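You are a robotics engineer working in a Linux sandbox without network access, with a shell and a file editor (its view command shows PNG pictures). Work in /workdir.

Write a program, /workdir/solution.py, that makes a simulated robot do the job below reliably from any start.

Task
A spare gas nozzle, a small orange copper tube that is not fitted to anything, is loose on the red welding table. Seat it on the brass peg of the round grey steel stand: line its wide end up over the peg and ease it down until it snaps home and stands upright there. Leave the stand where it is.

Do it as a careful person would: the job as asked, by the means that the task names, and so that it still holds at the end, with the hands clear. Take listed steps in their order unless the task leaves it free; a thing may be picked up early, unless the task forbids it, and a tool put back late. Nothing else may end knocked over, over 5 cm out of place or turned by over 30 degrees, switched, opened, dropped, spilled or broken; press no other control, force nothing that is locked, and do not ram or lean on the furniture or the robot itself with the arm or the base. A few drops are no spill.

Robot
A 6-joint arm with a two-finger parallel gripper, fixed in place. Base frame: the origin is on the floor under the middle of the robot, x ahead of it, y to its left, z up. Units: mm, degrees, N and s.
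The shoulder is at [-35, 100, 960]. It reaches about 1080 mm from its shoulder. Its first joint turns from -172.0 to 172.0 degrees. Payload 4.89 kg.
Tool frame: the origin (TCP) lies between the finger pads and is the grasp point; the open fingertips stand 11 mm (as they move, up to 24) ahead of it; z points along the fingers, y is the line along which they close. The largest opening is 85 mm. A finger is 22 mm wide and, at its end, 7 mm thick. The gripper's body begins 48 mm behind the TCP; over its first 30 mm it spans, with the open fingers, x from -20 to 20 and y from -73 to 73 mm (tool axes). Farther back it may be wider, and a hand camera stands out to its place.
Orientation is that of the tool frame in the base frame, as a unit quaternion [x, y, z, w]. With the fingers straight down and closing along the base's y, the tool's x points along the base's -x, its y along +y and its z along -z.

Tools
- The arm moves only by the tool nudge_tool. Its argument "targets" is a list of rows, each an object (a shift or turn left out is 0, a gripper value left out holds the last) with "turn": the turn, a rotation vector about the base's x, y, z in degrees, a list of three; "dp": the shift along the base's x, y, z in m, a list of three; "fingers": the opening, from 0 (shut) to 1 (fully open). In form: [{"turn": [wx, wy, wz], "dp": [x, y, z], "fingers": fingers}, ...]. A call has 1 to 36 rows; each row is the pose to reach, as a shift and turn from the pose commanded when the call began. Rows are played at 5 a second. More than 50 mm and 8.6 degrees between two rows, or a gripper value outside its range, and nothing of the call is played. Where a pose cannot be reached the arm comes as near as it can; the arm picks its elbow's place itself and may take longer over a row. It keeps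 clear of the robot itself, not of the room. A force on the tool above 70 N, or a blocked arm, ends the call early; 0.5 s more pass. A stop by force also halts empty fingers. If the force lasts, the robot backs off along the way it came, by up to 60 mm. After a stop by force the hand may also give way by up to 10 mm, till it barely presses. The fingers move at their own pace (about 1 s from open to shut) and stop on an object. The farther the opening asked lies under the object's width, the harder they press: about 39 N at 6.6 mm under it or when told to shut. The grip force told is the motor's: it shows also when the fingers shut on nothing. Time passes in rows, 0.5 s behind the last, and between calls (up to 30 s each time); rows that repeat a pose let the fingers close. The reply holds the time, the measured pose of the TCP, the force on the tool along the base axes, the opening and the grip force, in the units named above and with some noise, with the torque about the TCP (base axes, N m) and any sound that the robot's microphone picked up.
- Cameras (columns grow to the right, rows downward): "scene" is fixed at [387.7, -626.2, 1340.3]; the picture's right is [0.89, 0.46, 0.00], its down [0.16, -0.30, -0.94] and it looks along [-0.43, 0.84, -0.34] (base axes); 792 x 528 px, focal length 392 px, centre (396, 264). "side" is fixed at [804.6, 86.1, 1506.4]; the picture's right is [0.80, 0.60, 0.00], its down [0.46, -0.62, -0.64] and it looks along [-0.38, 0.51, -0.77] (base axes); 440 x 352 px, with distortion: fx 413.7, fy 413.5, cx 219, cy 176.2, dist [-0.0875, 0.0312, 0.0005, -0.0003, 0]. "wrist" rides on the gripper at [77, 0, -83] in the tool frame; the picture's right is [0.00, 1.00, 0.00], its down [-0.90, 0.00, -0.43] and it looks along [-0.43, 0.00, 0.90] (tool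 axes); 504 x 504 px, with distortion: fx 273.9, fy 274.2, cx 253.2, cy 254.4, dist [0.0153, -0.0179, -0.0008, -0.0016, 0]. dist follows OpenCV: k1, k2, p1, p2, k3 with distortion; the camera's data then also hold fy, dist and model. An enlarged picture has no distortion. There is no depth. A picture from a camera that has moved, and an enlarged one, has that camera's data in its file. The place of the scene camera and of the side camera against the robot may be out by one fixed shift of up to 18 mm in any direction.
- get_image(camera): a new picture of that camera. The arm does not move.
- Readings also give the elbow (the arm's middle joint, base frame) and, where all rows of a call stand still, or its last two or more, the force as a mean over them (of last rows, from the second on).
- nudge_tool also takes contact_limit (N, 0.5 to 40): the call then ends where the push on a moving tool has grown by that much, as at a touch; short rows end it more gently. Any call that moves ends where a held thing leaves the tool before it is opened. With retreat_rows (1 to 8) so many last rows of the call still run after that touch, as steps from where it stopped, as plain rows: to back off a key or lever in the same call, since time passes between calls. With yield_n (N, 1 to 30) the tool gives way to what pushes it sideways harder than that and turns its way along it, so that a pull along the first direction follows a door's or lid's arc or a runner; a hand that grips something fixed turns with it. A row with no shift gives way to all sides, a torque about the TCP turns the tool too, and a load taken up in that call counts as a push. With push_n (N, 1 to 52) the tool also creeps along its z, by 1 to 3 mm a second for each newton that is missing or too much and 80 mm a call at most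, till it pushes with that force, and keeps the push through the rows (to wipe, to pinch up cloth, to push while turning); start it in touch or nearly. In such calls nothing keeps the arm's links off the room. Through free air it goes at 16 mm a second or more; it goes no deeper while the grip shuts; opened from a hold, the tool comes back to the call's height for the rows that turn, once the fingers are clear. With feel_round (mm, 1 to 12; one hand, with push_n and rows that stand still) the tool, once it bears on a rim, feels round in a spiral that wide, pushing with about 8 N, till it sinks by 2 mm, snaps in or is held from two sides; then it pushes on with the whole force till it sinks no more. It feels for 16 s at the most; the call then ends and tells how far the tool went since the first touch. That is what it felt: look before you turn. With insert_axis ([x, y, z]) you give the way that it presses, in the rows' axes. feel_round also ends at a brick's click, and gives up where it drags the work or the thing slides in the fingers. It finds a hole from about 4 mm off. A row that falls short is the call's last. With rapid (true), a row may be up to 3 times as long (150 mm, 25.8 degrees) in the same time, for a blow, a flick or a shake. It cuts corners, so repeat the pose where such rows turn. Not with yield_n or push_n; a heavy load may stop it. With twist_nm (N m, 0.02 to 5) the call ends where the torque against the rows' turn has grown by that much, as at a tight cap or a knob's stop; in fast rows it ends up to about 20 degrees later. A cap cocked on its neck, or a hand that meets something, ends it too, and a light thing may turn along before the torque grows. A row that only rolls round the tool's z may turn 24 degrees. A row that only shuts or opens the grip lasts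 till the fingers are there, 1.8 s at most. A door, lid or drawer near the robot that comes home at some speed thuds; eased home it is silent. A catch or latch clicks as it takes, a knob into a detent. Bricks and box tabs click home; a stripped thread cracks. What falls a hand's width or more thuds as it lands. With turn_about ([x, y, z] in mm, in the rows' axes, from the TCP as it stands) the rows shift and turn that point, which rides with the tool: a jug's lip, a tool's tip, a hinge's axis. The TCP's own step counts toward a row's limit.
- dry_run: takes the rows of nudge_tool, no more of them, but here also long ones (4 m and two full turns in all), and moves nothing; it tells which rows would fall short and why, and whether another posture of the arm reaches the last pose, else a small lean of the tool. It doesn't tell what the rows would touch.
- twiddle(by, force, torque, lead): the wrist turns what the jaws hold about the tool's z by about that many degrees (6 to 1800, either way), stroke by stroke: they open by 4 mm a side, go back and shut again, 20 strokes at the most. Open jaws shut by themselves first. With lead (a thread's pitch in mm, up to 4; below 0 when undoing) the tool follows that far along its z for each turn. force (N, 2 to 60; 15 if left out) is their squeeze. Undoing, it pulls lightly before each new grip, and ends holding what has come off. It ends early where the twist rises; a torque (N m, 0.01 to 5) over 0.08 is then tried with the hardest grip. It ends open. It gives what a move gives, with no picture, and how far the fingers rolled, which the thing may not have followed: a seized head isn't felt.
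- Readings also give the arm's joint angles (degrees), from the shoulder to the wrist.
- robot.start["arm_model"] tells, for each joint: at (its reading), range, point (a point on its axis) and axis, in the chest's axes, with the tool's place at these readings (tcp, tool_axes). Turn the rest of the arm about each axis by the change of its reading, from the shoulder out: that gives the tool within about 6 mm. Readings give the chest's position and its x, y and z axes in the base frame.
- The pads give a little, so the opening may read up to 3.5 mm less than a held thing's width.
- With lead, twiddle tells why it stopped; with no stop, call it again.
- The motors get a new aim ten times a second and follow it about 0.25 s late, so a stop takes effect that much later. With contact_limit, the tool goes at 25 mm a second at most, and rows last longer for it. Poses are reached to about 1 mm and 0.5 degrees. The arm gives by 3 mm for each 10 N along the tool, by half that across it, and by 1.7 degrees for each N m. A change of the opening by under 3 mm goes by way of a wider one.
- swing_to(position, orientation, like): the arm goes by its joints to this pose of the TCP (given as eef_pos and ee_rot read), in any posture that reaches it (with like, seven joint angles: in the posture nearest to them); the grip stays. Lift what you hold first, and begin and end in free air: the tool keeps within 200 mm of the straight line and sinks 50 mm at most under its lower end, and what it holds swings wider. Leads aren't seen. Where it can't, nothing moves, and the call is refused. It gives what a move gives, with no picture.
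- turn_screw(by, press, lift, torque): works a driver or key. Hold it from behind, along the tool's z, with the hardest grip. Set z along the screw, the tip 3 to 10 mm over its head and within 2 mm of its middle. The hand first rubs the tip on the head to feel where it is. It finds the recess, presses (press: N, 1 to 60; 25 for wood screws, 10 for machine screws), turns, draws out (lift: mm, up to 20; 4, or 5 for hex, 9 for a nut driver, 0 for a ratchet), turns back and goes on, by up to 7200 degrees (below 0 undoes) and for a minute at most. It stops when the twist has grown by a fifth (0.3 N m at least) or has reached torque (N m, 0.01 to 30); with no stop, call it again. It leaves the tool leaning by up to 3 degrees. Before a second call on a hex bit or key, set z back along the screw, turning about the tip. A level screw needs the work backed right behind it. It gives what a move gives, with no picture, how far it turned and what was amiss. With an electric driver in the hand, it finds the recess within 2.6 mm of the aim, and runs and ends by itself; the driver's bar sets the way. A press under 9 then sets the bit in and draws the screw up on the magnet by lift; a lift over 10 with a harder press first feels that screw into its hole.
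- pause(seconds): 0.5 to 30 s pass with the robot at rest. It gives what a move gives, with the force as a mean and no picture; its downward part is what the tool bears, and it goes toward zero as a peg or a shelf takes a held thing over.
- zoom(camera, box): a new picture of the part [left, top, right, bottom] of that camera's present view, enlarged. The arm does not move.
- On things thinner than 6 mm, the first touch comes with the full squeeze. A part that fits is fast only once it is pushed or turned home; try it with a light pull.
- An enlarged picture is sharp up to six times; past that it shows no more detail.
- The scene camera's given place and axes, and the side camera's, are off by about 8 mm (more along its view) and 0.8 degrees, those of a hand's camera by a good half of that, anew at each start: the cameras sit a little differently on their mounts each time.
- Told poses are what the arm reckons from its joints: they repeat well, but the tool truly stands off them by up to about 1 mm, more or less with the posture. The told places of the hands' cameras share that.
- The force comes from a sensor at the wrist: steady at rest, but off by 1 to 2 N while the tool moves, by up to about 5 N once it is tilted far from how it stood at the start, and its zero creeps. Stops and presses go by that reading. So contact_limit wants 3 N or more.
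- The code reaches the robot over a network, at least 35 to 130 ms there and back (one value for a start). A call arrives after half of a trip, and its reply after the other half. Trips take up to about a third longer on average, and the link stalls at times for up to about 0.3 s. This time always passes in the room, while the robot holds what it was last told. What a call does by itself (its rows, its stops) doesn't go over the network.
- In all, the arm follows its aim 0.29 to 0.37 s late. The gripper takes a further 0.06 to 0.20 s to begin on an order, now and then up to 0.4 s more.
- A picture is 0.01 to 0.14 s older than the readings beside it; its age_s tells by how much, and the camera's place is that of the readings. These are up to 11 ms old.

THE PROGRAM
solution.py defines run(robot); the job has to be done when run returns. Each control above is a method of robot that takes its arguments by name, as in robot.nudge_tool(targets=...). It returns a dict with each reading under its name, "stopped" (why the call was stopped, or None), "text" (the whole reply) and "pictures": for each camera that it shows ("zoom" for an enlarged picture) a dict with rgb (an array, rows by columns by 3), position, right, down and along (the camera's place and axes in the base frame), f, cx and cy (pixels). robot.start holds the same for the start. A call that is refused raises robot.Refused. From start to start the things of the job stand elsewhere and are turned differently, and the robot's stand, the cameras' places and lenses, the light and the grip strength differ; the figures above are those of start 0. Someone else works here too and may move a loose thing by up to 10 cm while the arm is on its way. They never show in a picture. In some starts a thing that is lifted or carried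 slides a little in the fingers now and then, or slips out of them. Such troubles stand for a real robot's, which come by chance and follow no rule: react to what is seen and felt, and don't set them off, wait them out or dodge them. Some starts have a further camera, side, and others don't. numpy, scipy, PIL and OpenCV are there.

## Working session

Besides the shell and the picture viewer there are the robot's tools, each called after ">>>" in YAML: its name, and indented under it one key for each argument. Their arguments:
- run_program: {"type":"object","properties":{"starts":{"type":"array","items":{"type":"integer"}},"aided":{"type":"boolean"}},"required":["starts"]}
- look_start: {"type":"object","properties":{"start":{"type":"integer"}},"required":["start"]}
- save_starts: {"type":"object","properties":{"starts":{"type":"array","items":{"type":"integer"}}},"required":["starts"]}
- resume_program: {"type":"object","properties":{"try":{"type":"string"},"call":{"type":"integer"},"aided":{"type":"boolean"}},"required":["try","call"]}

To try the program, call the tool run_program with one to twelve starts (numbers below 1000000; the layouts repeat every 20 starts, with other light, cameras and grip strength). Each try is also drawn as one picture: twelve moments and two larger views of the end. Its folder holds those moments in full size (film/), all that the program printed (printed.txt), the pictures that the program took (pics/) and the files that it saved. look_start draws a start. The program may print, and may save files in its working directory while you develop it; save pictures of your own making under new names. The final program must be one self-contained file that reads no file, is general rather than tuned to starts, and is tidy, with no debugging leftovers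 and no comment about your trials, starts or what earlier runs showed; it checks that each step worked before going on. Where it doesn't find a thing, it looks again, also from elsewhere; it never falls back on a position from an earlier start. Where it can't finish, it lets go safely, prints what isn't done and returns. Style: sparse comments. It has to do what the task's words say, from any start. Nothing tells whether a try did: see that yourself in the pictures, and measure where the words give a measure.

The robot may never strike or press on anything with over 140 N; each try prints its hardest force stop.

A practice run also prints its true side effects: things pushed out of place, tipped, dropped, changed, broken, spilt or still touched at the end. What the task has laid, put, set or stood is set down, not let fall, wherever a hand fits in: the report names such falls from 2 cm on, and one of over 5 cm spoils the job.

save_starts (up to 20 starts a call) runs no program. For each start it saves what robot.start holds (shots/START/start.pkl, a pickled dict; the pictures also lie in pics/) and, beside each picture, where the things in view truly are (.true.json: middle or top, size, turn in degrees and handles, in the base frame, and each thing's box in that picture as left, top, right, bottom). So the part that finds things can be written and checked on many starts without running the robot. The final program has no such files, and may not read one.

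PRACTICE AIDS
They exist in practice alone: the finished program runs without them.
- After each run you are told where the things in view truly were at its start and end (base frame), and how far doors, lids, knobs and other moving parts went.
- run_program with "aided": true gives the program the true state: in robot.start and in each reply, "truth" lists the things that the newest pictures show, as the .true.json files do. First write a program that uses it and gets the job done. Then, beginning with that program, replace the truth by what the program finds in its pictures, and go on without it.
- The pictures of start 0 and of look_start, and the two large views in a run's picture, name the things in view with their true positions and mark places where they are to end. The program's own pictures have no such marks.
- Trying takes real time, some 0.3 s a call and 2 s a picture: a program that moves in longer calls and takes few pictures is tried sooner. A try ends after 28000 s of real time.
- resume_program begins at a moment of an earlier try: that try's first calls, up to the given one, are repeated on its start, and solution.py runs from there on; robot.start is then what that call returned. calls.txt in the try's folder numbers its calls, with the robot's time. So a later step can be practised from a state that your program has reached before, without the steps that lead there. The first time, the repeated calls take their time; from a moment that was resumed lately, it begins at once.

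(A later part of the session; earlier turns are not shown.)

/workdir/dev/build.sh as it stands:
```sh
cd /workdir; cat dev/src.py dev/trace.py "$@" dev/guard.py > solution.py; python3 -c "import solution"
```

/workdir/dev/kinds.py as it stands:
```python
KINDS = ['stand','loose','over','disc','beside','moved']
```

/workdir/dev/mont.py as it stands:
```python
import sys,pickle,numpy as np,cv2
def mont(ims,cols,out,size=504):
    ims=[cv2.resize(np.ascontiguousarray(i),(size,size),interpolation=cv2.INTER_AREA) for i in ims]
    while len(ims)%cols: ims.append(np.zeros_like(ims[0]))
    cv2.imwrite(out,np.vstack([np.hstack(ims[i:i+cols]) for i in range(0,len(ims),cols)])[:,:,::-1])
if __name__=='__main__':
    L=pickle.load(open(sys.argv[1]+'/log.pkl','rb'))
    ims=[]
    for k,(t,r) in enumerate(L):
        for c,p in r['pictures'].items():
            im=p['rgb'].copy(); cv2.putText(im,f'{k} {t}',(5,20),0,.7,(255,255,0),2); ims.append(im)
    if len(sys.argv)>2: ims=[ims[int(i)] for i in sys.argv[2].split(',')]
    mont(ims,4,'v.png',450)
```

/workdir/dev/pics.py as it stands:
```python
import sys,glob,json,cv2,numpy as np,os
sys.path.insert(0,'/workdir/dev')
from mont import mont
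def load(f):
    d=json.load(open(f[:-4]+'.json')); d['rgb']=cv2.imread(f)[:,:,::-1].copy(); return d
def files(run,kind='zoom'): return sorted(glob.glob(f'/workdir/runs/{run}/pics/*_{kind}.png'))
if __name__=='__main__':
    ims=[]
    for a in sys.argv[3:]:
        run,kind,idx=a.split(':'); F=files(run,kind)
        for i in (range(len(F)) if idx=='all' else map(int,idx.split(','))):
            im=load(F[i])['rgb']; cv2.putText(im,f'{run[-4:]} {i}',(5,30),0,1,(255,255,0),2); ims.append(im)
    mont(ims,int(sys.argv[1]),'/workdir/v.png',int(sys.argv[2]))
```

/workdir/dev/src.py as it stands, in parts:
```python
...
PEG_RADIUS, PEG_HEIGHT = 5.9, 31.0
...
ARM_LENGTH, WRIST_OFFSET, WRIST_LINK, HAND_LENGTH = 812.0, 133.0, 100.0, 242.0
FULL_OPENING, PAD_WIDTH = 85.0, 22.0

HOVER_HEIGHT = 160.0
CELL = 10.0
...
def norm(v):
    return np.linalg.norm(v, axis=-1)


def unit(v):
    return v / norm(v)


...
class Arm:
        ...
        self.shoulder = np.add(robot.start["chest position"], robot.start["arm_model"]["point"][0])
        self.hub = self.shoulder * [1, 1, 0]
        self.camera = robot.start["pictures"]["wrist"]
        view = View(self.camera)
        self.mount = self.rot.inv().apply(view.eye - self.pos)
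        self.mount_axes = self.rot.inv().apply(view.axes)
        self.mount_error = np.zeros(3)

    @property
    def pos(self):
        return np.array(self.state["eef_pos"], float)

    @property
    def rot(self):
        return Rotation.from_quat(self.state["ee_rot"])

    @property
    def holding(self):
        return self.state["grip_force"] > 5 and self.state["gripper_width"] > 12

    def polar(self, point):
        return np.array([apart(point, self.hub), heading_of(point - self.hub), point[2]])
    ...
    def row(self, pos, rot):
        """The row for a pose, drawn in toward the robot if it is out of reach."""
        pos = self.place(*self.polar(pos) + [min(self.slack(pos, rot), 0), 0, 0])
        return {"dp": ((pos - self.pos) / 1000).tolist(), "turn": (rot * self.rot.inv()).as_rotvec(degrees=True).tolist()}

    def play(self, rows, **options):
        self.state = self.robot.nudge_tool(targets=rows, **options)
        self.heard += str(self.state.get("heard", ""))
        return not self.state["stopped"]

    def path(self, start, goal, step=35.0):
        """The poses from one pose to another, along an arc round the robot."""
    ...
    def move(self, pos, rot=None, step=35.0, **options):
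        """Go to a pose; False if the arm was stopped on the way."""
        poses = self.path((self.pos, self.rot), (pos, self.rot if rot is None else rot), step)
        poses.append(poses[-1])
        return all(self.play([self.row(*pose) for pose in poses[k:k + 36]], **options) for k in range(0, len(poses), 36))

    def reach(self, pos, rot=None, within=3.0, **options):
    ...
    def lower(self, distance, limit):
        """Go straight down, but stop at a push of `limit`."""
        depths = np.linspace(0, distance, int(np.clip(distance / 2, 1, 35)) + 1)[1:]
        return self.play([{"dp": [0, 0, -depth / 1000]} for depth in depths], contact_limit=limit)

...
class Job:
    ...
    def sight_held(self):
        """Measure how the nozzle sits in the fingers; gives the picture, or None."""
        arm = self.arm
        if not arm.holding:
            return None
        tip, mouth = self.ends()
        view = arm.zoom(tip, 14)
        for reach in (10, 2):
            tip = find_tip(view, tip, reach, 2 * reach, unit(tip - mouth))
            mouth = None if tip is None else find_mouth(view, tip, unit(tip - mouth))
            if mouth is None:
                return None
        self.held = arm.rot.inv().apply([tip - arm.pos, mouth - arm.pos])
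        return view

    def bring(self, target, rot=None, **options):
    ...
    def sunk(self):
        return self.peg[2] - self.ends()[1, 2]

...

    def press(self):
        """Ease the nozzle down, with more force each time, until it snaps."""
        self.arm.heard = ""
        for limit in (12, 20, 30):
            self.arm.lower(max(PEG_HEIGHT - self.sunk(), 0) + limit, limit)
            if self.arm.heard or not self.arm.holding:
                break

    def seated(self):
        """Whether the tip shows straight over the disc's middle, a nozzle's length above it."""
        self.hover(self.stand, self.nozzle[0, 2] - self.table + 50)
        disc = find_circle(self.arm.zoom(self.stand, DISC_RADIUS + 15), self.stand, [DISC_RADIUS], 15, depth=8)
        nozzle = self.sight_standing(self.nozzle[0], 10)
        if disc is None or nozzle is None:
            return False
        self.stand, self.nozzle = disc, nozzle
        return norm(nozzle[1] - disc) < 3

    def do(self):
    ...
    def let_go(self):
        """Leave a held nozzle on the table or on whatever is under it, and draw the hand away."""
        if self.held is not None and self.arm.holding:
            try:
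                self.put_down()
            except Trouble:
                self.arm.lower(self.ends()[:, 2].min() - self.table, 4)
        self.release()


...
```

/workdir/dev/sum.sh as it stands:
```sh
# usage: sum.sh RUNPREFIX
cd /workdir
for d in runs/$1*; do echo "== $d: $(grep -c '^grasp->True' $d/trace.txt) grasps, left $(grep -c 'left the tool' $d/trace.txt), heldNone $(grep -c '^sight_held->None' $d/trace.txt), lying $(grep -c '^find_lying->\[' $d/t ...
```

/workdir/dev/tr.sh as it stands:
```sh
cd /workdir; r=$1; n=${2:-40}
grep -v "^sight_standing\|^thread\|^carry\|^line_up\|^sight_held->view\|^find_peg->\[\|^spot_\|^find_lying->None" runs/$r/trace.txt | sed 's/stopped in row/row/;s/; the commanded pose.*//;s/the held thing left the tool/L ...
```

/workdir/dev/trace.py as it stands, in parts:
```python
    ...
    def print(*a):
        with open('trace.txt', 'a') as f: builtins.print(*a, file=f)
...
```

```bash
cd /workdir && grep -h "^seated->True" runs/02[0-5]_*/trace.txt | python3 -c "
import sys,re,numpy as np
E=np.array([[float(x) for x in re.findall(r'-?\d+\.?\d*',l)] for l in sys.stdin]); print(len(E),E.mean(0),E.std(0),np.abs(E).max(0),np.linalg.norm(E,axis=1).max())"
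python3 - <<'E'
s=open('dev/src.py').read()
def rep(a,b):
    global s
    assert s.count(a)==1,(s.count(a),a)
    s=s.replace(a,b)
rep('''        self.arm.heard = ""
        for limit in (12, 20, 30):
            self.arm.lower(max(PEG_HEIGHT - self.sunk(), 0) + limit, limit)
            if self.arm.heard or not self.arm.holding:
                break
''','''        for limit in (12, 20, 30):
            self.arm.lower(max(PEG_HEIGHT - self.sunk(), 0) + limit, limit)
            if self.snapped or not self.arm.holding:
                break
''')
rep('''        return norm(nozzle[1] - disc) < 3
''','''        return norm(nozzle[1] - disc) < (3 if self.snapped else 1)
''')
rep('''    def press(self):
''','''    @property
    def snapped(self):
        return "snap" in self.arm.heard

    def press(self):
''')
rep('''            except Trouble:
                self.arm.lower''','''            except (Trouble, self.robot.Refused):
                self.arm.lower''')
rep('''        return {"dp": ((pos - self.pos) / 1000).tolist(), "turn": (rot * self.rot.inv()).as_rotvec(degrees=True).tolist()}
''','''        turn = (rot * self.rot.inv()).as_rotvec(degrees=True)
        return {"dp": ((pos - self.pos) / 1000).tolist(), "turn": turn.tolist()}
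''')
rep('''        return all(self.play([self.row(*pose) for pose in poses[k:k + 36]], **options) for k in range(0, len(poses), 36))
''','''        calls = (poses[k:k + MAX_ROWS] for k in range(0, len(poses), MAX_ROWS))
        return all(self.play([self.row(*pose) for pose in call], **options) for call in calls)
''')
rep("int(np.clip(distance / 2, 1, 35)) + 1)[1:]","int(np.clip(distance / 2, 1, MAX_ROWS)) + 1)[1:]")
rep('''FULL_OPENING, PAD_WIDTH = 85.0, 22.0
''','''FULL_OPENING, PAD_WIDTH = 85.0, 22.0
MAX_ROWS = 36
''')
open('dev/src.py','w').write(s)
E
awk 'length>120{print FILENAME": "FNR": "length}' dev/src.py; python3 -m pyflakes dev/src.py 2>&1 | head; wc -l dev/src.py; grep -c '"""' dev/src.py; grep -n '#' dev/src.py
echo "KINDS = ['over','moved']" > dev/kinds.py && sh dev/build.sh dev/kinds.py dev/x_stress.py && echo ok
```

```text
71 [-0.14929577 -0.12676056  0.05352113] [0.40311227 0.39000099 0.18525277] [1.2 1.  0.6] 1.2409673645990857
python3.13: No module named pyflakes
862 dev/src.py
53
21:SKEW = 14.0  # the hand's usual heading off the radial
22:SKEWS = (5.0, 338.0)  # between these the last joint stays off its stops
23:MAX_LEAN = 50.0  # leaning more would bring the wrist down to the table
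32:STANDING_LEAN = 47.0  # a lying nozzle taken at this lean can be stood up by a quarter turn
36:# The hand's pose, the width and the opening of the fingers, and the nozzle's ends once they have shut.
116:# Pictures
332:    # A nozzle that is fitted to a torch has no bare table at its wide end.
354:# The arm
473:# The job
503:    # Finding things
587:            # Upside down, the wide end looks like a tip that is nearer to the camera.
619:    # Picking up and putting down
710:        hanging = 55 * unit(mouth - tip) if self.upright else 0  # it may have slid down in the fingers
739:    # Seating
ok
```

>>> run_program:
  starts: [12,13,14,15,16,17,18,19,21,22,24,25]

```text
start 12: the program ran to its end; ended at 80 s after 58 calls; force stops 0; side effects: none; picture: runs/026_start12/film.png
truly, at the start (base frame, mm): nozzle stand middle [610.0, 691.0, 777.0], turned 146.0 degrees
truly, at the end (base frame, mm): nozzle stand middle [611.0, 691.0, 777.0], turned 146.0 degrees; new gas nozzle middle [611.0, 692.0, 808.0], turned -32.0 degrees; thick test plate middle [531.0, 1022.0, 762.0], turned -42.0 degrees; welded test plate middle [547.0, 1035.0, 774.0], turned -7.0 degrees; thin test plate middle [530.0, 1028.0, 769.0], turned -50.0 degrees
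moved
The nozzle is seated on the peg.

start 13: the program ran to its end; ended at 82 s after 59 calls; force stops 0; side effects: none; picture: runs/026_start13/film.png
truly, at the start (base frame, mm): nozzle stand middle [845.0, 640.0, 777.0], turned 142.0 degrees; new gas nozzle middle [813.0, 530.0, 785.0], turned -45.0 degrees
truly, at the end (base frame, mm): nozzle stand middle [845.0, 640.0, 777.0], turned 142.0 degrees; new gas nozzle middle [845.0, 640.0, 808.0], turned -46.0 degrees
moved
The nozzle is seated on the peg.

start 14: the program ran to its end; ended at 204 s after 132 calls; force stops 0; side effects: none; picture: runs/026_start14/film.png
truly, at the start (base frame, mm): nozzle stand middle [633.0, 504.0, 777.0], turned 10.0 degrees
truly, at the end (base frame, mm): nozzle stand middle [633.0, 504.0, 777.0], turned 10.0 degrees; new gas nozzle middle [633.0, 504.0, 808.0], turned -69.0 degrees
over
The nozzle is seated on the peg.

start 15: the program ran to its end; ended at 83 s after 61 calls; force stops 0; side effects: none; picture: runs/026_start15/film.png
truly, at the start (base frame, mm): nozzle stand middle [581.0, 542.0, 777.0], turned 156.0 degrees
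truly, at the end (base frame, mm): nozzle stand middle [580.0, 542.0, 777.0], turned 155.0 degrees; new gas nozzle middle [580.0, 542.0, 808.0], turned -34.0 degrees
moved
The nozzle is seated on the peg.

start 16: the program ran to its end; ended at 84 s after 59 calls; force stops 0; side effects: none; picture: runs/026_start16/film.png
truly, at the start (base frame, mm): nozzle stand middle [645.0, 641.0, 777.0], turned 52.0 degrees
truly, at the end (base frame, mm): nozzle stand middle [645.0, 641.0, 777.0], turned 52.0 degrees; new gas nozzle middle [645.0, 641.0, 808.0], turned -39.0 degrees
moved
The nozzle is seated on the peg.

start 17: the program ran to its end; ended at 80 s after 63 calls; force stops 0; side effects: none; picture: runs/026_start17/film.png
truly, at the start (base frame, mm): nozzle stand middle [723.0, 624.0, 777.0], turned 127.0 degrees; new gas nozzle middle [672.0, 530.0, 785.0], turned -45.0 degrees
truly, at the end (base frame, mm): nozzle stand middle [723.0, 624.0, 777.0], turned 127.0 degrees; new gas nozzle middle [723.0, 624.0, 808.0], turned -51.0 degrees
moved
The nozzle is seated on the peg.

start 18: the program ran to its end; ended at 210 s after 116 calls; force stops 0; side effects: none; picture: runs/026_start18/film.png
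truly, at the start (base frame, mm): nozzle stand middle [538.0, 548.0, 777.0], turned -111.0 degrees
truly, at the end (base frame, mm): nozzle stand middle [538.0, 548.0, 777.0], turned -111.0 degrees; new gas nozzle middle [538.0, 548.0, 808.0], turned 13.0 degrees
moved
The nozzle is seated on the peg.

start 19: the program ran to its end; ended at 85 s after 63 calls; force stops 0; side effects: none; picture: runs/026_start19/film.png
truly, at the start (base frame, mm): nozzle stand middle [512.0, 509.0, 777.0], turned 50.0 degrees
truly, at the end (base frame, mm): nozzle stand middle [512.0, 510.0, 777.0], turned 50.0 degrees; new gas nozzle middle [512.0, 510.0, 808.0], turned -35.0 degrees
moved
The nozzle is seated on the peg.

start 21: the program ran to its end; ended at 159 s after 97 calls; force stops 0; side effects: none; picture: runs/026_start21/film.png
truly, at the start (base frame, mm): nozzle stand middle [631.0, 564.0, 777.0], turned -88.0 degrees
truly, at the end (base frame, mm): nozzle stand middle [631.0, 564.0, 777.0], turned -88.0 degrees; new gas nozzle middle [631.0, 564.0, 808.0], turned -66.0 degrees
over
The nozzle is seated on the peg.

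start 22: the program ran to its end; ended at 181 s after 104 calls; force stops 0; side effects: none; picture: runs/026_start22/film.png
truly, at the start (base frame, mm): nozzle stand middle [634.0, 499.0, 777.0], turned -179.0 degrees
truly, at the end (base frame, mm): nozzle stand middle [634.0, 499.0, 777.0], turned -179.0 degrees; new gas nozzle middle [634.0, 498.0, 808.0], turned -104.0 degrees
over
The nozzle is seated on the peg.

start 24: the program ran to its end; ended at 479 s after 235 calls; force stops 0; side effects: none; picture: runs/026_start24/film.png
truly, at the start (base frame, mm): nozzle stand middle [467.0, 588.0, 777.0], turned 146.0 degrees
truly, at the end (base frame, mm): nozzle stand middle [467.0, 589.0, 777.0], turned 146.0 degrees; new gas nozzle middle [467.0, 589.0, 808.0], turned 26.0 degrees
over
The nozzle is seated on the peg.

start 25: the program ran to its end; ended at 346 s after 228 calls; force stops 0; side effects: none; picture: runs/026_start25/film.png
truly, at the start (base frame, mm): nozzle stand middle [595.0, 672.0, 777.0], turned 5.0 degrees
truly, at the end (base frame, mm): nozzle stand middle [595.0, 672.0, 777.0], turned 5.0 degrees; new gas nozzle middle [595.0, 672.0, 808.0], turned -152.0 degrees; thick test plate middle [531.0, 1022.0, 762.0], turned -42.0 degrees; thin test plate middle [530.0, 1028.0, 769.0], turned -50.0 degrees; welded test plate middle [546.0, 1035.0, 774.0], turned -7.0 degrees
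moved
The nozzle is seated on the peg.
```

```bash
cd /workdir && sh dev/sum.sh 026; for r in 026_start24 026_start25 026_start14; do echo "--- $r"; sh dev/tr.sh $r 60 | cut -c1-120; done
```

```text
== runs/026_start12: 1 grasps, left 0, heldNone 0, lying 0, graspFalse 1, enterFalse 0, pegNone 0, seatedFalse 0, calFalse 0, snap 1
== runs/026_start13: 1 grasps, left 0, heldNone 0, lying 0, graspFalse 1, enterFalse 0, pegNone 0, seatedFalse 0, calFalse 0, snap 1
== runs/026_start14: 4 grasps, left 0, heldNone 0, lying 2, graspFalse 0, enterFalse 0, pegNone 0, seatedFalse 0, calFalse 0, snap 1
== runs/026_start15: 1 grasps, left 0, heldNone 0, lying 0, graspFalse 1, enterFalse 0, pegNone 0, seatedFalse 0, calFalse 0, snap 1
== runs/026_start16: 1 grasps, left 0, heldNone 0, lying 0, graspFalse 1, enterFalse 0, pegNone 0, seatedFalse 0, calFalse 0, snap 1
== runs/026_start17: 1 grasps, left 0, heldNone 0, lying 0, graspFalse 1, enterFalse 0, pegNone 0, seatedFalse 0, calFalse 0, snap 1
== runs/026_start18: 4 grasps, left 1, heldNone 0, lying 2, graspFalse 1, enterFalse 0, pegNone 0, seatedFalse 0, calFalse 0, snap 1
== runs/026_start19: 1 grasps, left 0, heldNone 0, lying 0, graspFalse 1, enterFalse 0, pegNone 0, seatedFalse 0, calFalse 0, snap 1
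== runs/026_start21: 3 grasps, left 0, heldNone 0, lying 1, graspFalse 0, enterFalse 0, pegNone 0, seatedFalse 0, calFalse 0, snap 1
== runs/026_start22: 4 grasps, left 0, heldNone 0, lying 1, graspFalse 0, enterFalse 0, pegNone 0, seatedFalse 0, calFalse 0, snap 1
== runs/026_start24: 11 grasps, left 3, heldNone 0, lying 7, graspFalse 0, enterFalse 0, pegNone 0, seatedFalse 0, calFalse 0, snap 1
== runs/026_start25: 8 grasps, left 3, heldNone 2, lying 2, graspFalse 1, enterFalse 0, pegNone 3, seatedFalse 0, calFalse 0, snap 1
--- 026_start24
HOOK over
calibrate->True [[466.7 587. 773. ] [-7.5 -0.3 -1.1] 39.9]
grasp->True [[742.5 527.3 782.4] [13.9 40.2 -0.2] 55 20.3 39.1 [[ 24.5 -0. -28.2] [-20.7 0.1 25.2]
HOOK let go [471.2 584.1 856.7]
put_down->None [472.6 584.3 894.3] [472.3 584.3 824.3]] [14.3 40. 0. ] [1.1 0.6 0.6] 55.3]
find_lying->[[558.6 514.7 760.4] [621.3 483.6 760.4]] 
grasp->True [[580.5 503.7 777.5] [289.4 47.1 -0.2] 45 20.6 40.2 [[-29.2 -0. -6.3] [ 18.4 -0.1 45. ]
  ! 90.3 [580.2 503.7 818.6] 0.0 STOP ['row 5: LEFT
put_down->None [558.3 514.7 801.5] [621. 483.6 801.5]] [289.3 47.1 -0.2] [0.1 -0.8 1.2] 0.0]
find_lying->[[567.3 502. 760.4] [631.6 474.2 760.4]] 
grasp->True [[590.8 491.7 777.4] [293.5 47.1 0. ] 45 20.6 40.1 [[-29.9 -0. -7.2] [ 17.7 -0.3 44.1]
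  ! 139.3 [616.4 494.1 793.7] 20.6 STOP []
put_down->None [600.3 499.4 819.4] [600.3 500. 749.4]] [300.2 -43.1 -0.4] [-1.8 0.4 0.2] 20.6]
grasp->True [[600.2 497.5 782.9] [14.1 39.9 -0.1] 55 20.6 39.2 [[ 23.7 0. -28.4] [-21.3 0.1 25.3]
  ! 177.0 [535.4 541.4 875.5] 0.0 STOP ['row 8: LEFT
put_down->None [536.5 539.7 887.7] [537. 541.4 817.7]] [14. 39.9 0.1] [1.0 0.8 -0.4] 0.0]
find_lying->[[641.2 590.8 760.4] [626.6 522.4 760.4]] 
grasp->True [[633.3 554.6 779.2] [213.6 20.3 0.2] 40 20.6 39.9 [[-41.3 0. 4.8] [ 24.3 -0.5 29.1]
  ! 216.3 [641.  558.  779.1] 20.6 STOP []
put_down->None [623.7 590.9 760.3] [656.9 529.2 760.2]] [254. 20.1 -0.3] [-0.3 0.1 1.1] 20.6]
find_lying->[[623.3 590.2 760.4] [656.2 528.4 760.4]] 
grasp->True [[635.4 567.7 777.5] [253. 46.8 -0.1] 45 20.6 39.7 [[-29.9 0.3 -6.9] [ 18. -0.2 44.2]
  ! 262.8 [647.7 545.3 793.3] 20.6 STOP []
put_down->None [639.3 560.3 818.7] [640.1 560.5 748.7]] [255.4 -43. -0.4] [0.4 1.0 0.7] 20.6]
grasp->True [[640.1 558. 782.8] [14.4 39.8 -0.2] 55 19.9 39.4 [[ 23.7 -0.5 -28.4] [-21.1 -0.3 25.3]
  ! 297.8 [640.1 558.  852.2] 0.0 STOP ['row 8: LEFT
put_down->None [639.8 558.2 889.2] [639.8 558.2 819.2]] [14.4 39.8 -0.2] [0.6 0.7 0.6] 0.0]
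find_lying->[[669.9 527.2 760.4] [640.7 463.6 760.4]] 
grasp->True [[654.3 493.5 779.8] [205.7 20. -0. ] 40 20.6 39.7 [[-41.6 -0.1 5.6] [ 24.2 -0.1 29.5]
put_down->None [669.8 527.3 792.5] [640.7 463.6 792.4]] [205.7 19.9 -0.1] [-0.5 0.3 0.1] 0.0]
find_lying->[[670.4 513.7 760.4] [634.7 453.5 760.4]] 
grasp->True [[651.3 482. 778.7] [200.6 19.8 0.1] 40 20.6 39.7 [[-41. -0.6 4.8] [ 24.9 -0.1 28.4]
  ! 370.4 [619.4 478.3 778.8] 20.6 STOP []
put_down->None [614. 514.8 760.3] [624.9 445.7 760.6]] [238.9 20. -0.1] [0.3 -0.1 0.6] 20.6]
find_lying->[[613.2 515. 760.4] [624.3 445.9 760.4]] 
grasp->True [[617.3 490.3 776.8] [237.8 46.7 -0.2] 45 20.6 39.8 [[-29.1 0.1 -7. ] [ 18.8 0.2 44. ]
  ! 414.7 [623.3 484.  793.7] 20.6 STOP []
put_down->None [620.2 500.1 818.7] [620.1 500.1 748.7]] [239.9 -43.2 -0.1] [-0.2 1.4 0.7] 20.6]
grasp->True [[620.4 498.6 782.3] [14.3 40.2 0.4] 55 20.3 39.4 [[ 24. 0.7 -28.7] [-21.2 0.3 24.8]
enter->True [9.4 [0.4 0.3 0.7]]
  ! 466.3 [466.4 587.3 805.8] 20.3 STOP ['heard: snap']
press->None [30.5 snap [0.5 1.1 2.2]]
seated->True [ 0.6 -0.2 0.2]
--- 026_start25
HOOK moved
calibrate->True [[596.1 671. 773.3] [ 4.6 1.8 -0.6] 44.2]
grasp->False [[782.3 545.2 860.2] [14. 44.3 0.3] 55 55.2 0.1 None]
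grasp->True [[743.8 528.9 784. ] [13.8 44.3 -0.6] 55 20.4 22.8 [[ 25.4 -0.2 -26. ] [-23.4 0.3 24.2]
sight_held->None [ 25.4 1.9 -25.9] [-23.5 1.8 24.2]] mouth [643.1 625.9 824.2] tilt 0.0]
put_down->None [643.1 625.9 894.2] [643.1 625.9 824.2]] [13.8 44.4 0.1] [0.3 -0.5 -1.2] 0.0]
find_lying->[[652.9 545.3 760.7] [691.9 603.4 760.7]] 
grasp->True [[667.1 566.3 777.5] [12.8 47.2 0.1] 45 20.8 23.2 [[-29.6 0.1 -7.2] [ 18. -0.4 44.2]
  ! 87.0 [650.1 567.2 817.9] 0.0 STOP ['row 18: LEFT
put_down->None [667.4 547.1 832.8] [646.3 571. 770.5]] [ 86.8 -15.7 -0.1] [0.1 0.7 0.1] 0.0]
find_lying->[[668.2 502.5 760.7] [647.3 569.3 760.7]] 
grasp->True [[661. 526.8 777.2] [66.6 47. 0.7] 45 20.8 23.3 [[-29.3 -0.5 -7.2] [ 18.4 -0.6 43.9]
  ! 120.5 [647.3 529.8 796.4] 20.4 STOP []
put_down->None [660.6 519.9 821.7] [660.4 519.7 751.7]] [102.9 -43. -0.2] [1.6 -0.8 -0.2] 20.4]
grasp->True [[664.1 517.8 783. ] [14. 44. -0.] 55 20.8 22.4 [[ 25.5 -0.3 -27.2] [-23.2 -0.2 23.2]
  ! 151.4 [664.2 518.  856.9] 0.0 STOP ['row 8: LEFT
put_down->None [663.7 517.7 894.2] [663.7 517.7 824.2]] [14. 44. -0.] [-0.4 -0.1 -1.7] 0.0]
grasp->True [[658.7 524.2 783.1] [14.1 44.2 0.4] 55 19.6 23.2 [[ 25.5 -0.2 -26.9] [-23.3 -0.5 23.3]
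sight_held->None [ 25.5 -0.2 -26.9] [-23.3 -0.5 23.3]] mouth [657.8 523.9 823.8] tilt 0.0]
put_down->None [657.8 523.9 893.8] [657.8 523.9 823.8]] [14.1 44.2 0.4] [0.0 -0.1 -2.1] 0.0]
grasp->True [[661. 522.3 782.7] [14.3 44.3 0.5] 55 19.6 22.7 [[ 26.4 -0.3 -26.6] [-22.5 -0.8 23.5]
find_peg->None 
find_peg->None 
find_peg->None 
put_down->None [518.6 564.6 827. ] [521.2 554.9 757.7]] [58.2 44.5 -0.5] [-1.0 -0.4 -0.5] 19.6]
grasp->True [[521.8 553.1 783.2] [14.3 44.3 0.2] 55 20.4 22.4 [[ 25.6 -0.2 -26.7] [-23.3 -0.3 23.4]
  ! 284.1 [521.5 552.6 856.9] 0.0 STOP ['row 8: LEFT
put_down->None [521.2 552.5 893.9] [521.1 552.3 823.9]] [14.2 44.2 0.2] [0.7 -0.1 -2.1] 0.0]
grasp->True [[527.7 557.2 783. ] [14.3 44.2 0. ] 55 19.6 22.6 [[ 26.2 0.9 -26.4] [-22.6 0.8 23.7]
enter->True [9.3 [-1.3 0.7 -0.1]]
  ! 334.0 [595.4 671.3 806.3] 19.6 STOP ['heard: snap']
press->None [30.0 snap [-0.3 0.1 0.5]]
seated->True [ 0.4 -0.2 0. ]
--- 026_start14
HOOK over
calibrate->True [[633.1 505. 772.8] [ 4.2 6.3 -2.9] 43.2]
grasp->True [[743. 460.2 782.2] [13.8 43.2 -0.4] 55 20.9 43.2 [[ 25.7 -0.7 -27.1] [-22.2 -0.3 24. ]
HOOK let go [635.7 504.5 856.8]
put_down->None [635.7 504.7 894.1] [636.1 504.8 824.1]] [14.2 43.4 0.2] [2.0 0.2 -0.5] 55.1]
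find_lying->[[710.9 465.2 761.3] [658.3 500.8 790.8]] 
grasp->True [[692.9 477.3 793. ] [109.1 46.9 -0.1] 45 20.5 43.1 [[-38. 0. 5.9] [ 27. 0.3 32. ]
  ! 114.1 [745.5 451.8 792.7] 20.5 STOP []
put_down->None [757.2 433.7 760.9] [722.9 487. 790.7]] [89.6 47.1 -0.1] [1.0 1.2 1.0] 20.5]
find_lying->[[740.2 448.2 760.2] [704.7 508.5 760.2]] 
grasp->True [[727.6 469.9 776.2] [85.5 46.6 -0. ] 45 20.9 42.9 [[-28.8 -0.2 -7.3] [ 19.3 -0. 43.6]
put_down->None [739.9 460. 818.5] [740.5 460.3 748.5]] [ 87.7 -43.4 0.6] [-0.6 -1.5 2.5] 20.9]
grasp->True [[741.2 461.1 782.2] [13.4 42.8 -0.4] 55 20.9 43.2 [[ 25.2 0.1 -27.2] [-22.3 0.5 24.1]
enter->True [9.9 [1.9 0.6 -1.1]]
  ! 192.1 [633.  505.  805.5] 20.9 STOP ['heard: snap']
press->None [31.0 snap [2.4 0.4 1.2]]
seated->True [-0.4 -0.3 -0.1]
```

```bash
cd /workdir && grep -n -B8 -A12 -m1 "^find_peg->None" runs/026_start25/trace.txt | cut -c1-130; python3 - <<'E'
import sys; sys.path.insert(0,'/workdir/dev')
from pics import load, files
import numpy as np
for i,f in enumerate(files('026_start25')):
    p=np.round(load(f)['position'])
    if abs(p[0]-596)<25 and abs(p[1]-671)<25: print(i,p,end=' | ')
E
```

```text
52-grasp->True [[661. 522.3 782.7] [14.3 44.3 0.5] 55 19.6 22.7 [[ 26.4 -0.3 -26.6] [-22.5 -0.8 23.5]]]
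53-sight_held->view [[[ 26.4 2.5 -26.7] [-22.5 1.9 23.4]] mouth [662. 521.4 824.8] tilt 0.1]
54-sight_held->view [[[ 26.4 2.2 -26.8] [-22.4 1.7 23.3]] mouth [621.8 612.2 824.1] tilt 0.6]
55-sight_held->view [[[ 27.2 1.7 -24.9] [-25.2 1.3 21.5]] mouth [595.4 667.4 823.3] tilt 4.4]
56-carry->True 
57-sight_held->view [[[ 27.3 1.8 -25. ] [-25.1 1.4 21.5]] mouth [595.5 667.4 823.4] tilt 4.4]
58-find_peg->[596.3 670.8 804.3] 
59-sight_held->view [[[ 28.6 1.9 -22.2] [-27. 1.5 20.4]] mouth [594.9 669.2 808.8] tilt 4.1]
60:find_peg->None 
61-line_up->False 
62-sight_held->view [[[ 28.7 1.9 -22.2] [-26.9 1.5 20.3]] mouth [594.9 669.2 808.9] tilt 4.1]
63-spot_stands->[[594.5 670.4 773.3]] 
64-sight_held->view [[[ 28.6 1.9 -22.2] [-27.1 1.5 20.2]] mouth [489.8 532. 824. ] tilt 0.3]
65-sight_held->view [[[ 28.7 1.6 -22. ] [-27. 1.2 20.4]] mouth [555.8 619.5 823.3] tilt 0.1]
66-sight_held->view [[[ 28.6 1.9 -22.2] [-27.1 1.6 20.2]] mouth [596. 670.2 823.5] tilt 0.1]
67-carry->True 
68-sight_held->view [[[ 28.9 1.5 -21.5] [-26.8 1.1 20.9]] mouth [595.9 671.1 823.3] tilt 0.1]
69-find_peg->None 
70-line_up->False 
71-sight_held->view [[[ 28.9 1.5 -21.5] [-26.7 1.2 20.9]] mouth [595.9 671.1 823.4] tilt 0.1]
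72-spot_stands->[[595. 671.2 773.3]] 
1 [592. 669. 967.] | 2 [592. 666. 968.] | 29 [595. 668. 969.] | 30 [595. 668. 970.] | 31 [589. 662. 955.] | 32 [589. 662. 955.] | 36 [586. 653. 969.] | 37 [586. 654. 968.] | 38 [586. 654. 968.] | 42 [585. 653. 968.] | 43 [585. 653. 968.] | 44 [585. 653. 968.] | 54 [594. 668. 969.] | 55 [594. 668. 969.] | 56 [595. 669. 954.] | 57 [596. 669. 955.] | 58 [595. 668. 955.] | 59 [ 596.  668. 1023.] | 60 [ 596.  668. 1006.] | 61 [ 596.  668. 1006.] | 
```

```bash
cd /workdir && python3 dev/pics.py 4 320 026_start25:zoom:28,29,31,37
```

```text
(no output)
```

View /workdir/v.png

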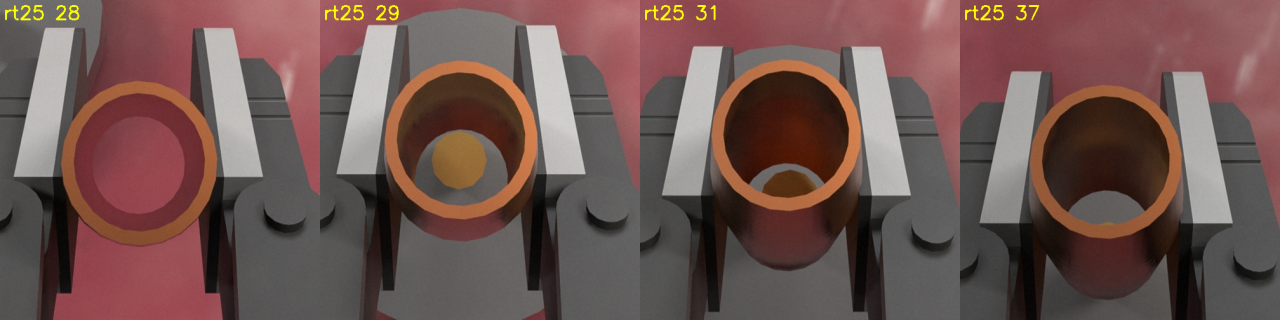

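```bash
cd /workdir && python3 - <<'E'
import glob,re,numpy as np
np.set_printoptions(precision=3,suppress=True,linewidth=200)
u=lambda v:v/np.linalg.norm(v)
num=lambda l:[float(x) for x in re.findall(r'-?\d+\.?\d*',l)]
ok=[];bad=[]
for f in sorted(glob.glob('runs/02[0-6]*/trace.txt')):
    a=None
    for l in open(f):
        if l.startswith('calibrate->True'): eye=np.array([77,0,-83.])+num(l)[3:6]
        if l.startswith('sight_held->view'):
            v=np.array(num(l)[:6]).reshape(2,3); a=np.linalg.norm(np.cross(u(v[0]-v[1]),u(eye-v[0])))
        if l.startswith('find_peg->['): ok.append(a)
        if l.startswith('find_peg->None'): bad.append(a)
print(len(ok),np.percentile(ok,[50,90,99]),np.sort(ok)[-12:]); print(np.array(bad))
E
python3 - <<'E'
s=open('dev/src.py').read()
def rep(a,b):
    global s
    assert s.count(a)==1,(s.count(a),a)
    s=s.replace(a,b)
rep('''        """Measure how the nozzle sits in the fingers; gives the picture, or None."""
''','''        """Measure how the nozzle sits in the fingers; gives the picture, if one can see through the bore."""
''')
rep('''        self.held = arm.rot.inv().apply([tip - arm.pos, mouth - arm.pos])
        return view
''','''        self.held = arm.rot.inv().apply([tip - arm.pos, mouth - arm.pos])
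        return view if apart_from_axis(view.eye, tip, mouth) else None
'''.replace("apart_from_axis(view.eye, tip, mouth)","unit(tip - mouth) @ unit(view.eye - tip) > np.cos(np.radians(12))"))
open('dev/src.py','w').write(s)
E
sed -n 1,115p dev/src.py
```

```text
186 [0.025 0.073 0.092] [0.082 0.082 0.083 0.084 0.084 0.087 0.088 0.089 0.091 0.092 0.093 0.098]
[0.204 0.215 0.202]
"""Seat the loose gas nozzle on the brass peg of its stand.

The hand leans outward with its camera on top, which gives the arm its full reach and lets
the camera look down the bore of the held nozzle at the peg. Units: mm, degrees, N.
"""
from collections import namedtuple
from itertools import product

import cv2
import numpy as np
from scipy.optimize import least_squares
from scipy.spatial.transform import Rotation

TABLE_HEIGHT = 750.0
DISC_RADIUS, DISC_HEIGHT = 39.8, 23.0
PEG_RADIUS, PEG_HEIGHT = 5.9, 31.0
LENGTH, BODY_RADIUS = 70.0, 10.4
TIP_RADII = (8.0, 6.66)
MOUTH_RADIUS = 9.0

SKEW = 14.0  # the hand's usual heading off the radial
SKEWS = (5.0, 338.0)  # between these the last joint stays off its stops
MAX_LEAN = 50.0  # leaning more would bring the wrist down to the table
REACH = 1060.0
ARM_LENGTH, WRIST_OFFSET, WRIST_LINK, HAND_LENGTH = 812.0, 133.0, 100.0, 242.0
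FULL_OPENING, PAD_WIDTH = 85.0, 22.0
MAX_ROWS = 36

HOVER_HEIGHT = 160.0
CELL = 10.0
ATTEMPTS = 40
STANDING_LEAN = 47.0  # a lying nozzle taken at this lean can be stood up by a quarter turn
UP = np.array([0.0, 0.0, 1.0])
FINGERS_DOWN = Rotation.from_quat([0, 1, 0, 0])

# The hand's pose, the width and the opening of the fingers, and the nozzle's ends once they have shut.
Grip = namedtuple("Grip", "pos rot width opening nozzle")


class Trouble(Exception):
    pass


def norm(v):
    return np.linalg.norm(v, axis=-1)


def unit(v):
    return v / norm(v)


def apart(a, b):
    return norm((a - b)[..., :2])


def across(normal):
    first = unit(np.cross(np.eye(3)[np.abs(normal).argmin()], normal))
    return np.array([first, np.cross(normal, first)])


def compass(count):
    angles = np.linspace(0, 2 * np.pi, count, endpoint=False)
    return np.stack([np.cos(angles), np.sin(angles)], -1)


def lattice(centre, basis, half, step):
    ticks = np.arange(-half, half + 1) * step
    return centre + ticks[None, :, None] * basis[0] + ticks[:, None, None] * basis[1]


def rings(radii, heights):
    return np.array([[r * c, r * s, z] for r in radii for z in heights for c, s in compass(40)])


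def heading_of(v):
    return np.degrees(np.arctan2(v[1], v[0]))


def finger_length(opening):
    """How far the fingertips stand ahead of the TCP."""
    return np.interp(opening, (20, 40, 70, 85), (24, 22, 15.5, 11))


def in_hand(points, width, opening, camera):
    """Whether the hand meets any of these points (tool frame) as it closes from an opening to a width."""
    x, y, back = np.abs(points[:, 0]) - 2, np.abs(points[:, 1]) - 2, 2 - points[:, 2]
    from_tips = back + finger_length(width)
    half_depth = np.interp(back, (14, 48, 74, 82), (PAD_WIDTH / 2, 20, 28, 56))
    half_span = np.interp(from_tips, (5, 10, 28, 80), (opening / 2 + 8, opening / 2 + 17, opening / 2 + 18, 73))
    between_fingers = (y < width / 2 - 5) & (back < 45)
    within = (from_tips > 0) & (x < half_depth) & (y < half_span) & ~between_fingers
    return within.any() or (norm(points - camera) < 40).any()


def facing(heading, lean, roll=0.0):
    """The tool leaning from straight down toward a heading, camera on the upper side."""
    return Rotation.from_euler("ZYX", [heading - 180, lean, roll], degrees=True) * FINGERS_DOWN


def lying_grip(nozzle, turn=0, lean=STANDING_LEAN, twist=0, station=LENGTH / 2, opening=45):
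    """A grip at `station` from the mouth, heading `turn` off the line from tip to mouth.

    A quarter turn takes the nozzle by its two ends. The fingers straighten out a small `twist`.
    """
    tip, mouth = nozzle
    width = 2 * BODY_RADIUS
    if turn % 180:
        width, opening, station = LENGTH, FULL_OPENING, LENGTH / 2
    rot = facing(heading_of(mouth - tip) + turn + twist, lean)
    point = mouth + station * unit(tip - mouth)
    lowest = rot.apply([-np.sign(lean) * PAD_WIDTH / 2, 0, finger_length(width)])
    aligned = point + Rotation.from_euler("z", twist, degrees=True).apply(nozzle - point)
    return Grip(point - 7.5 * UP - lowest, rot, width, opening, aligned)
```

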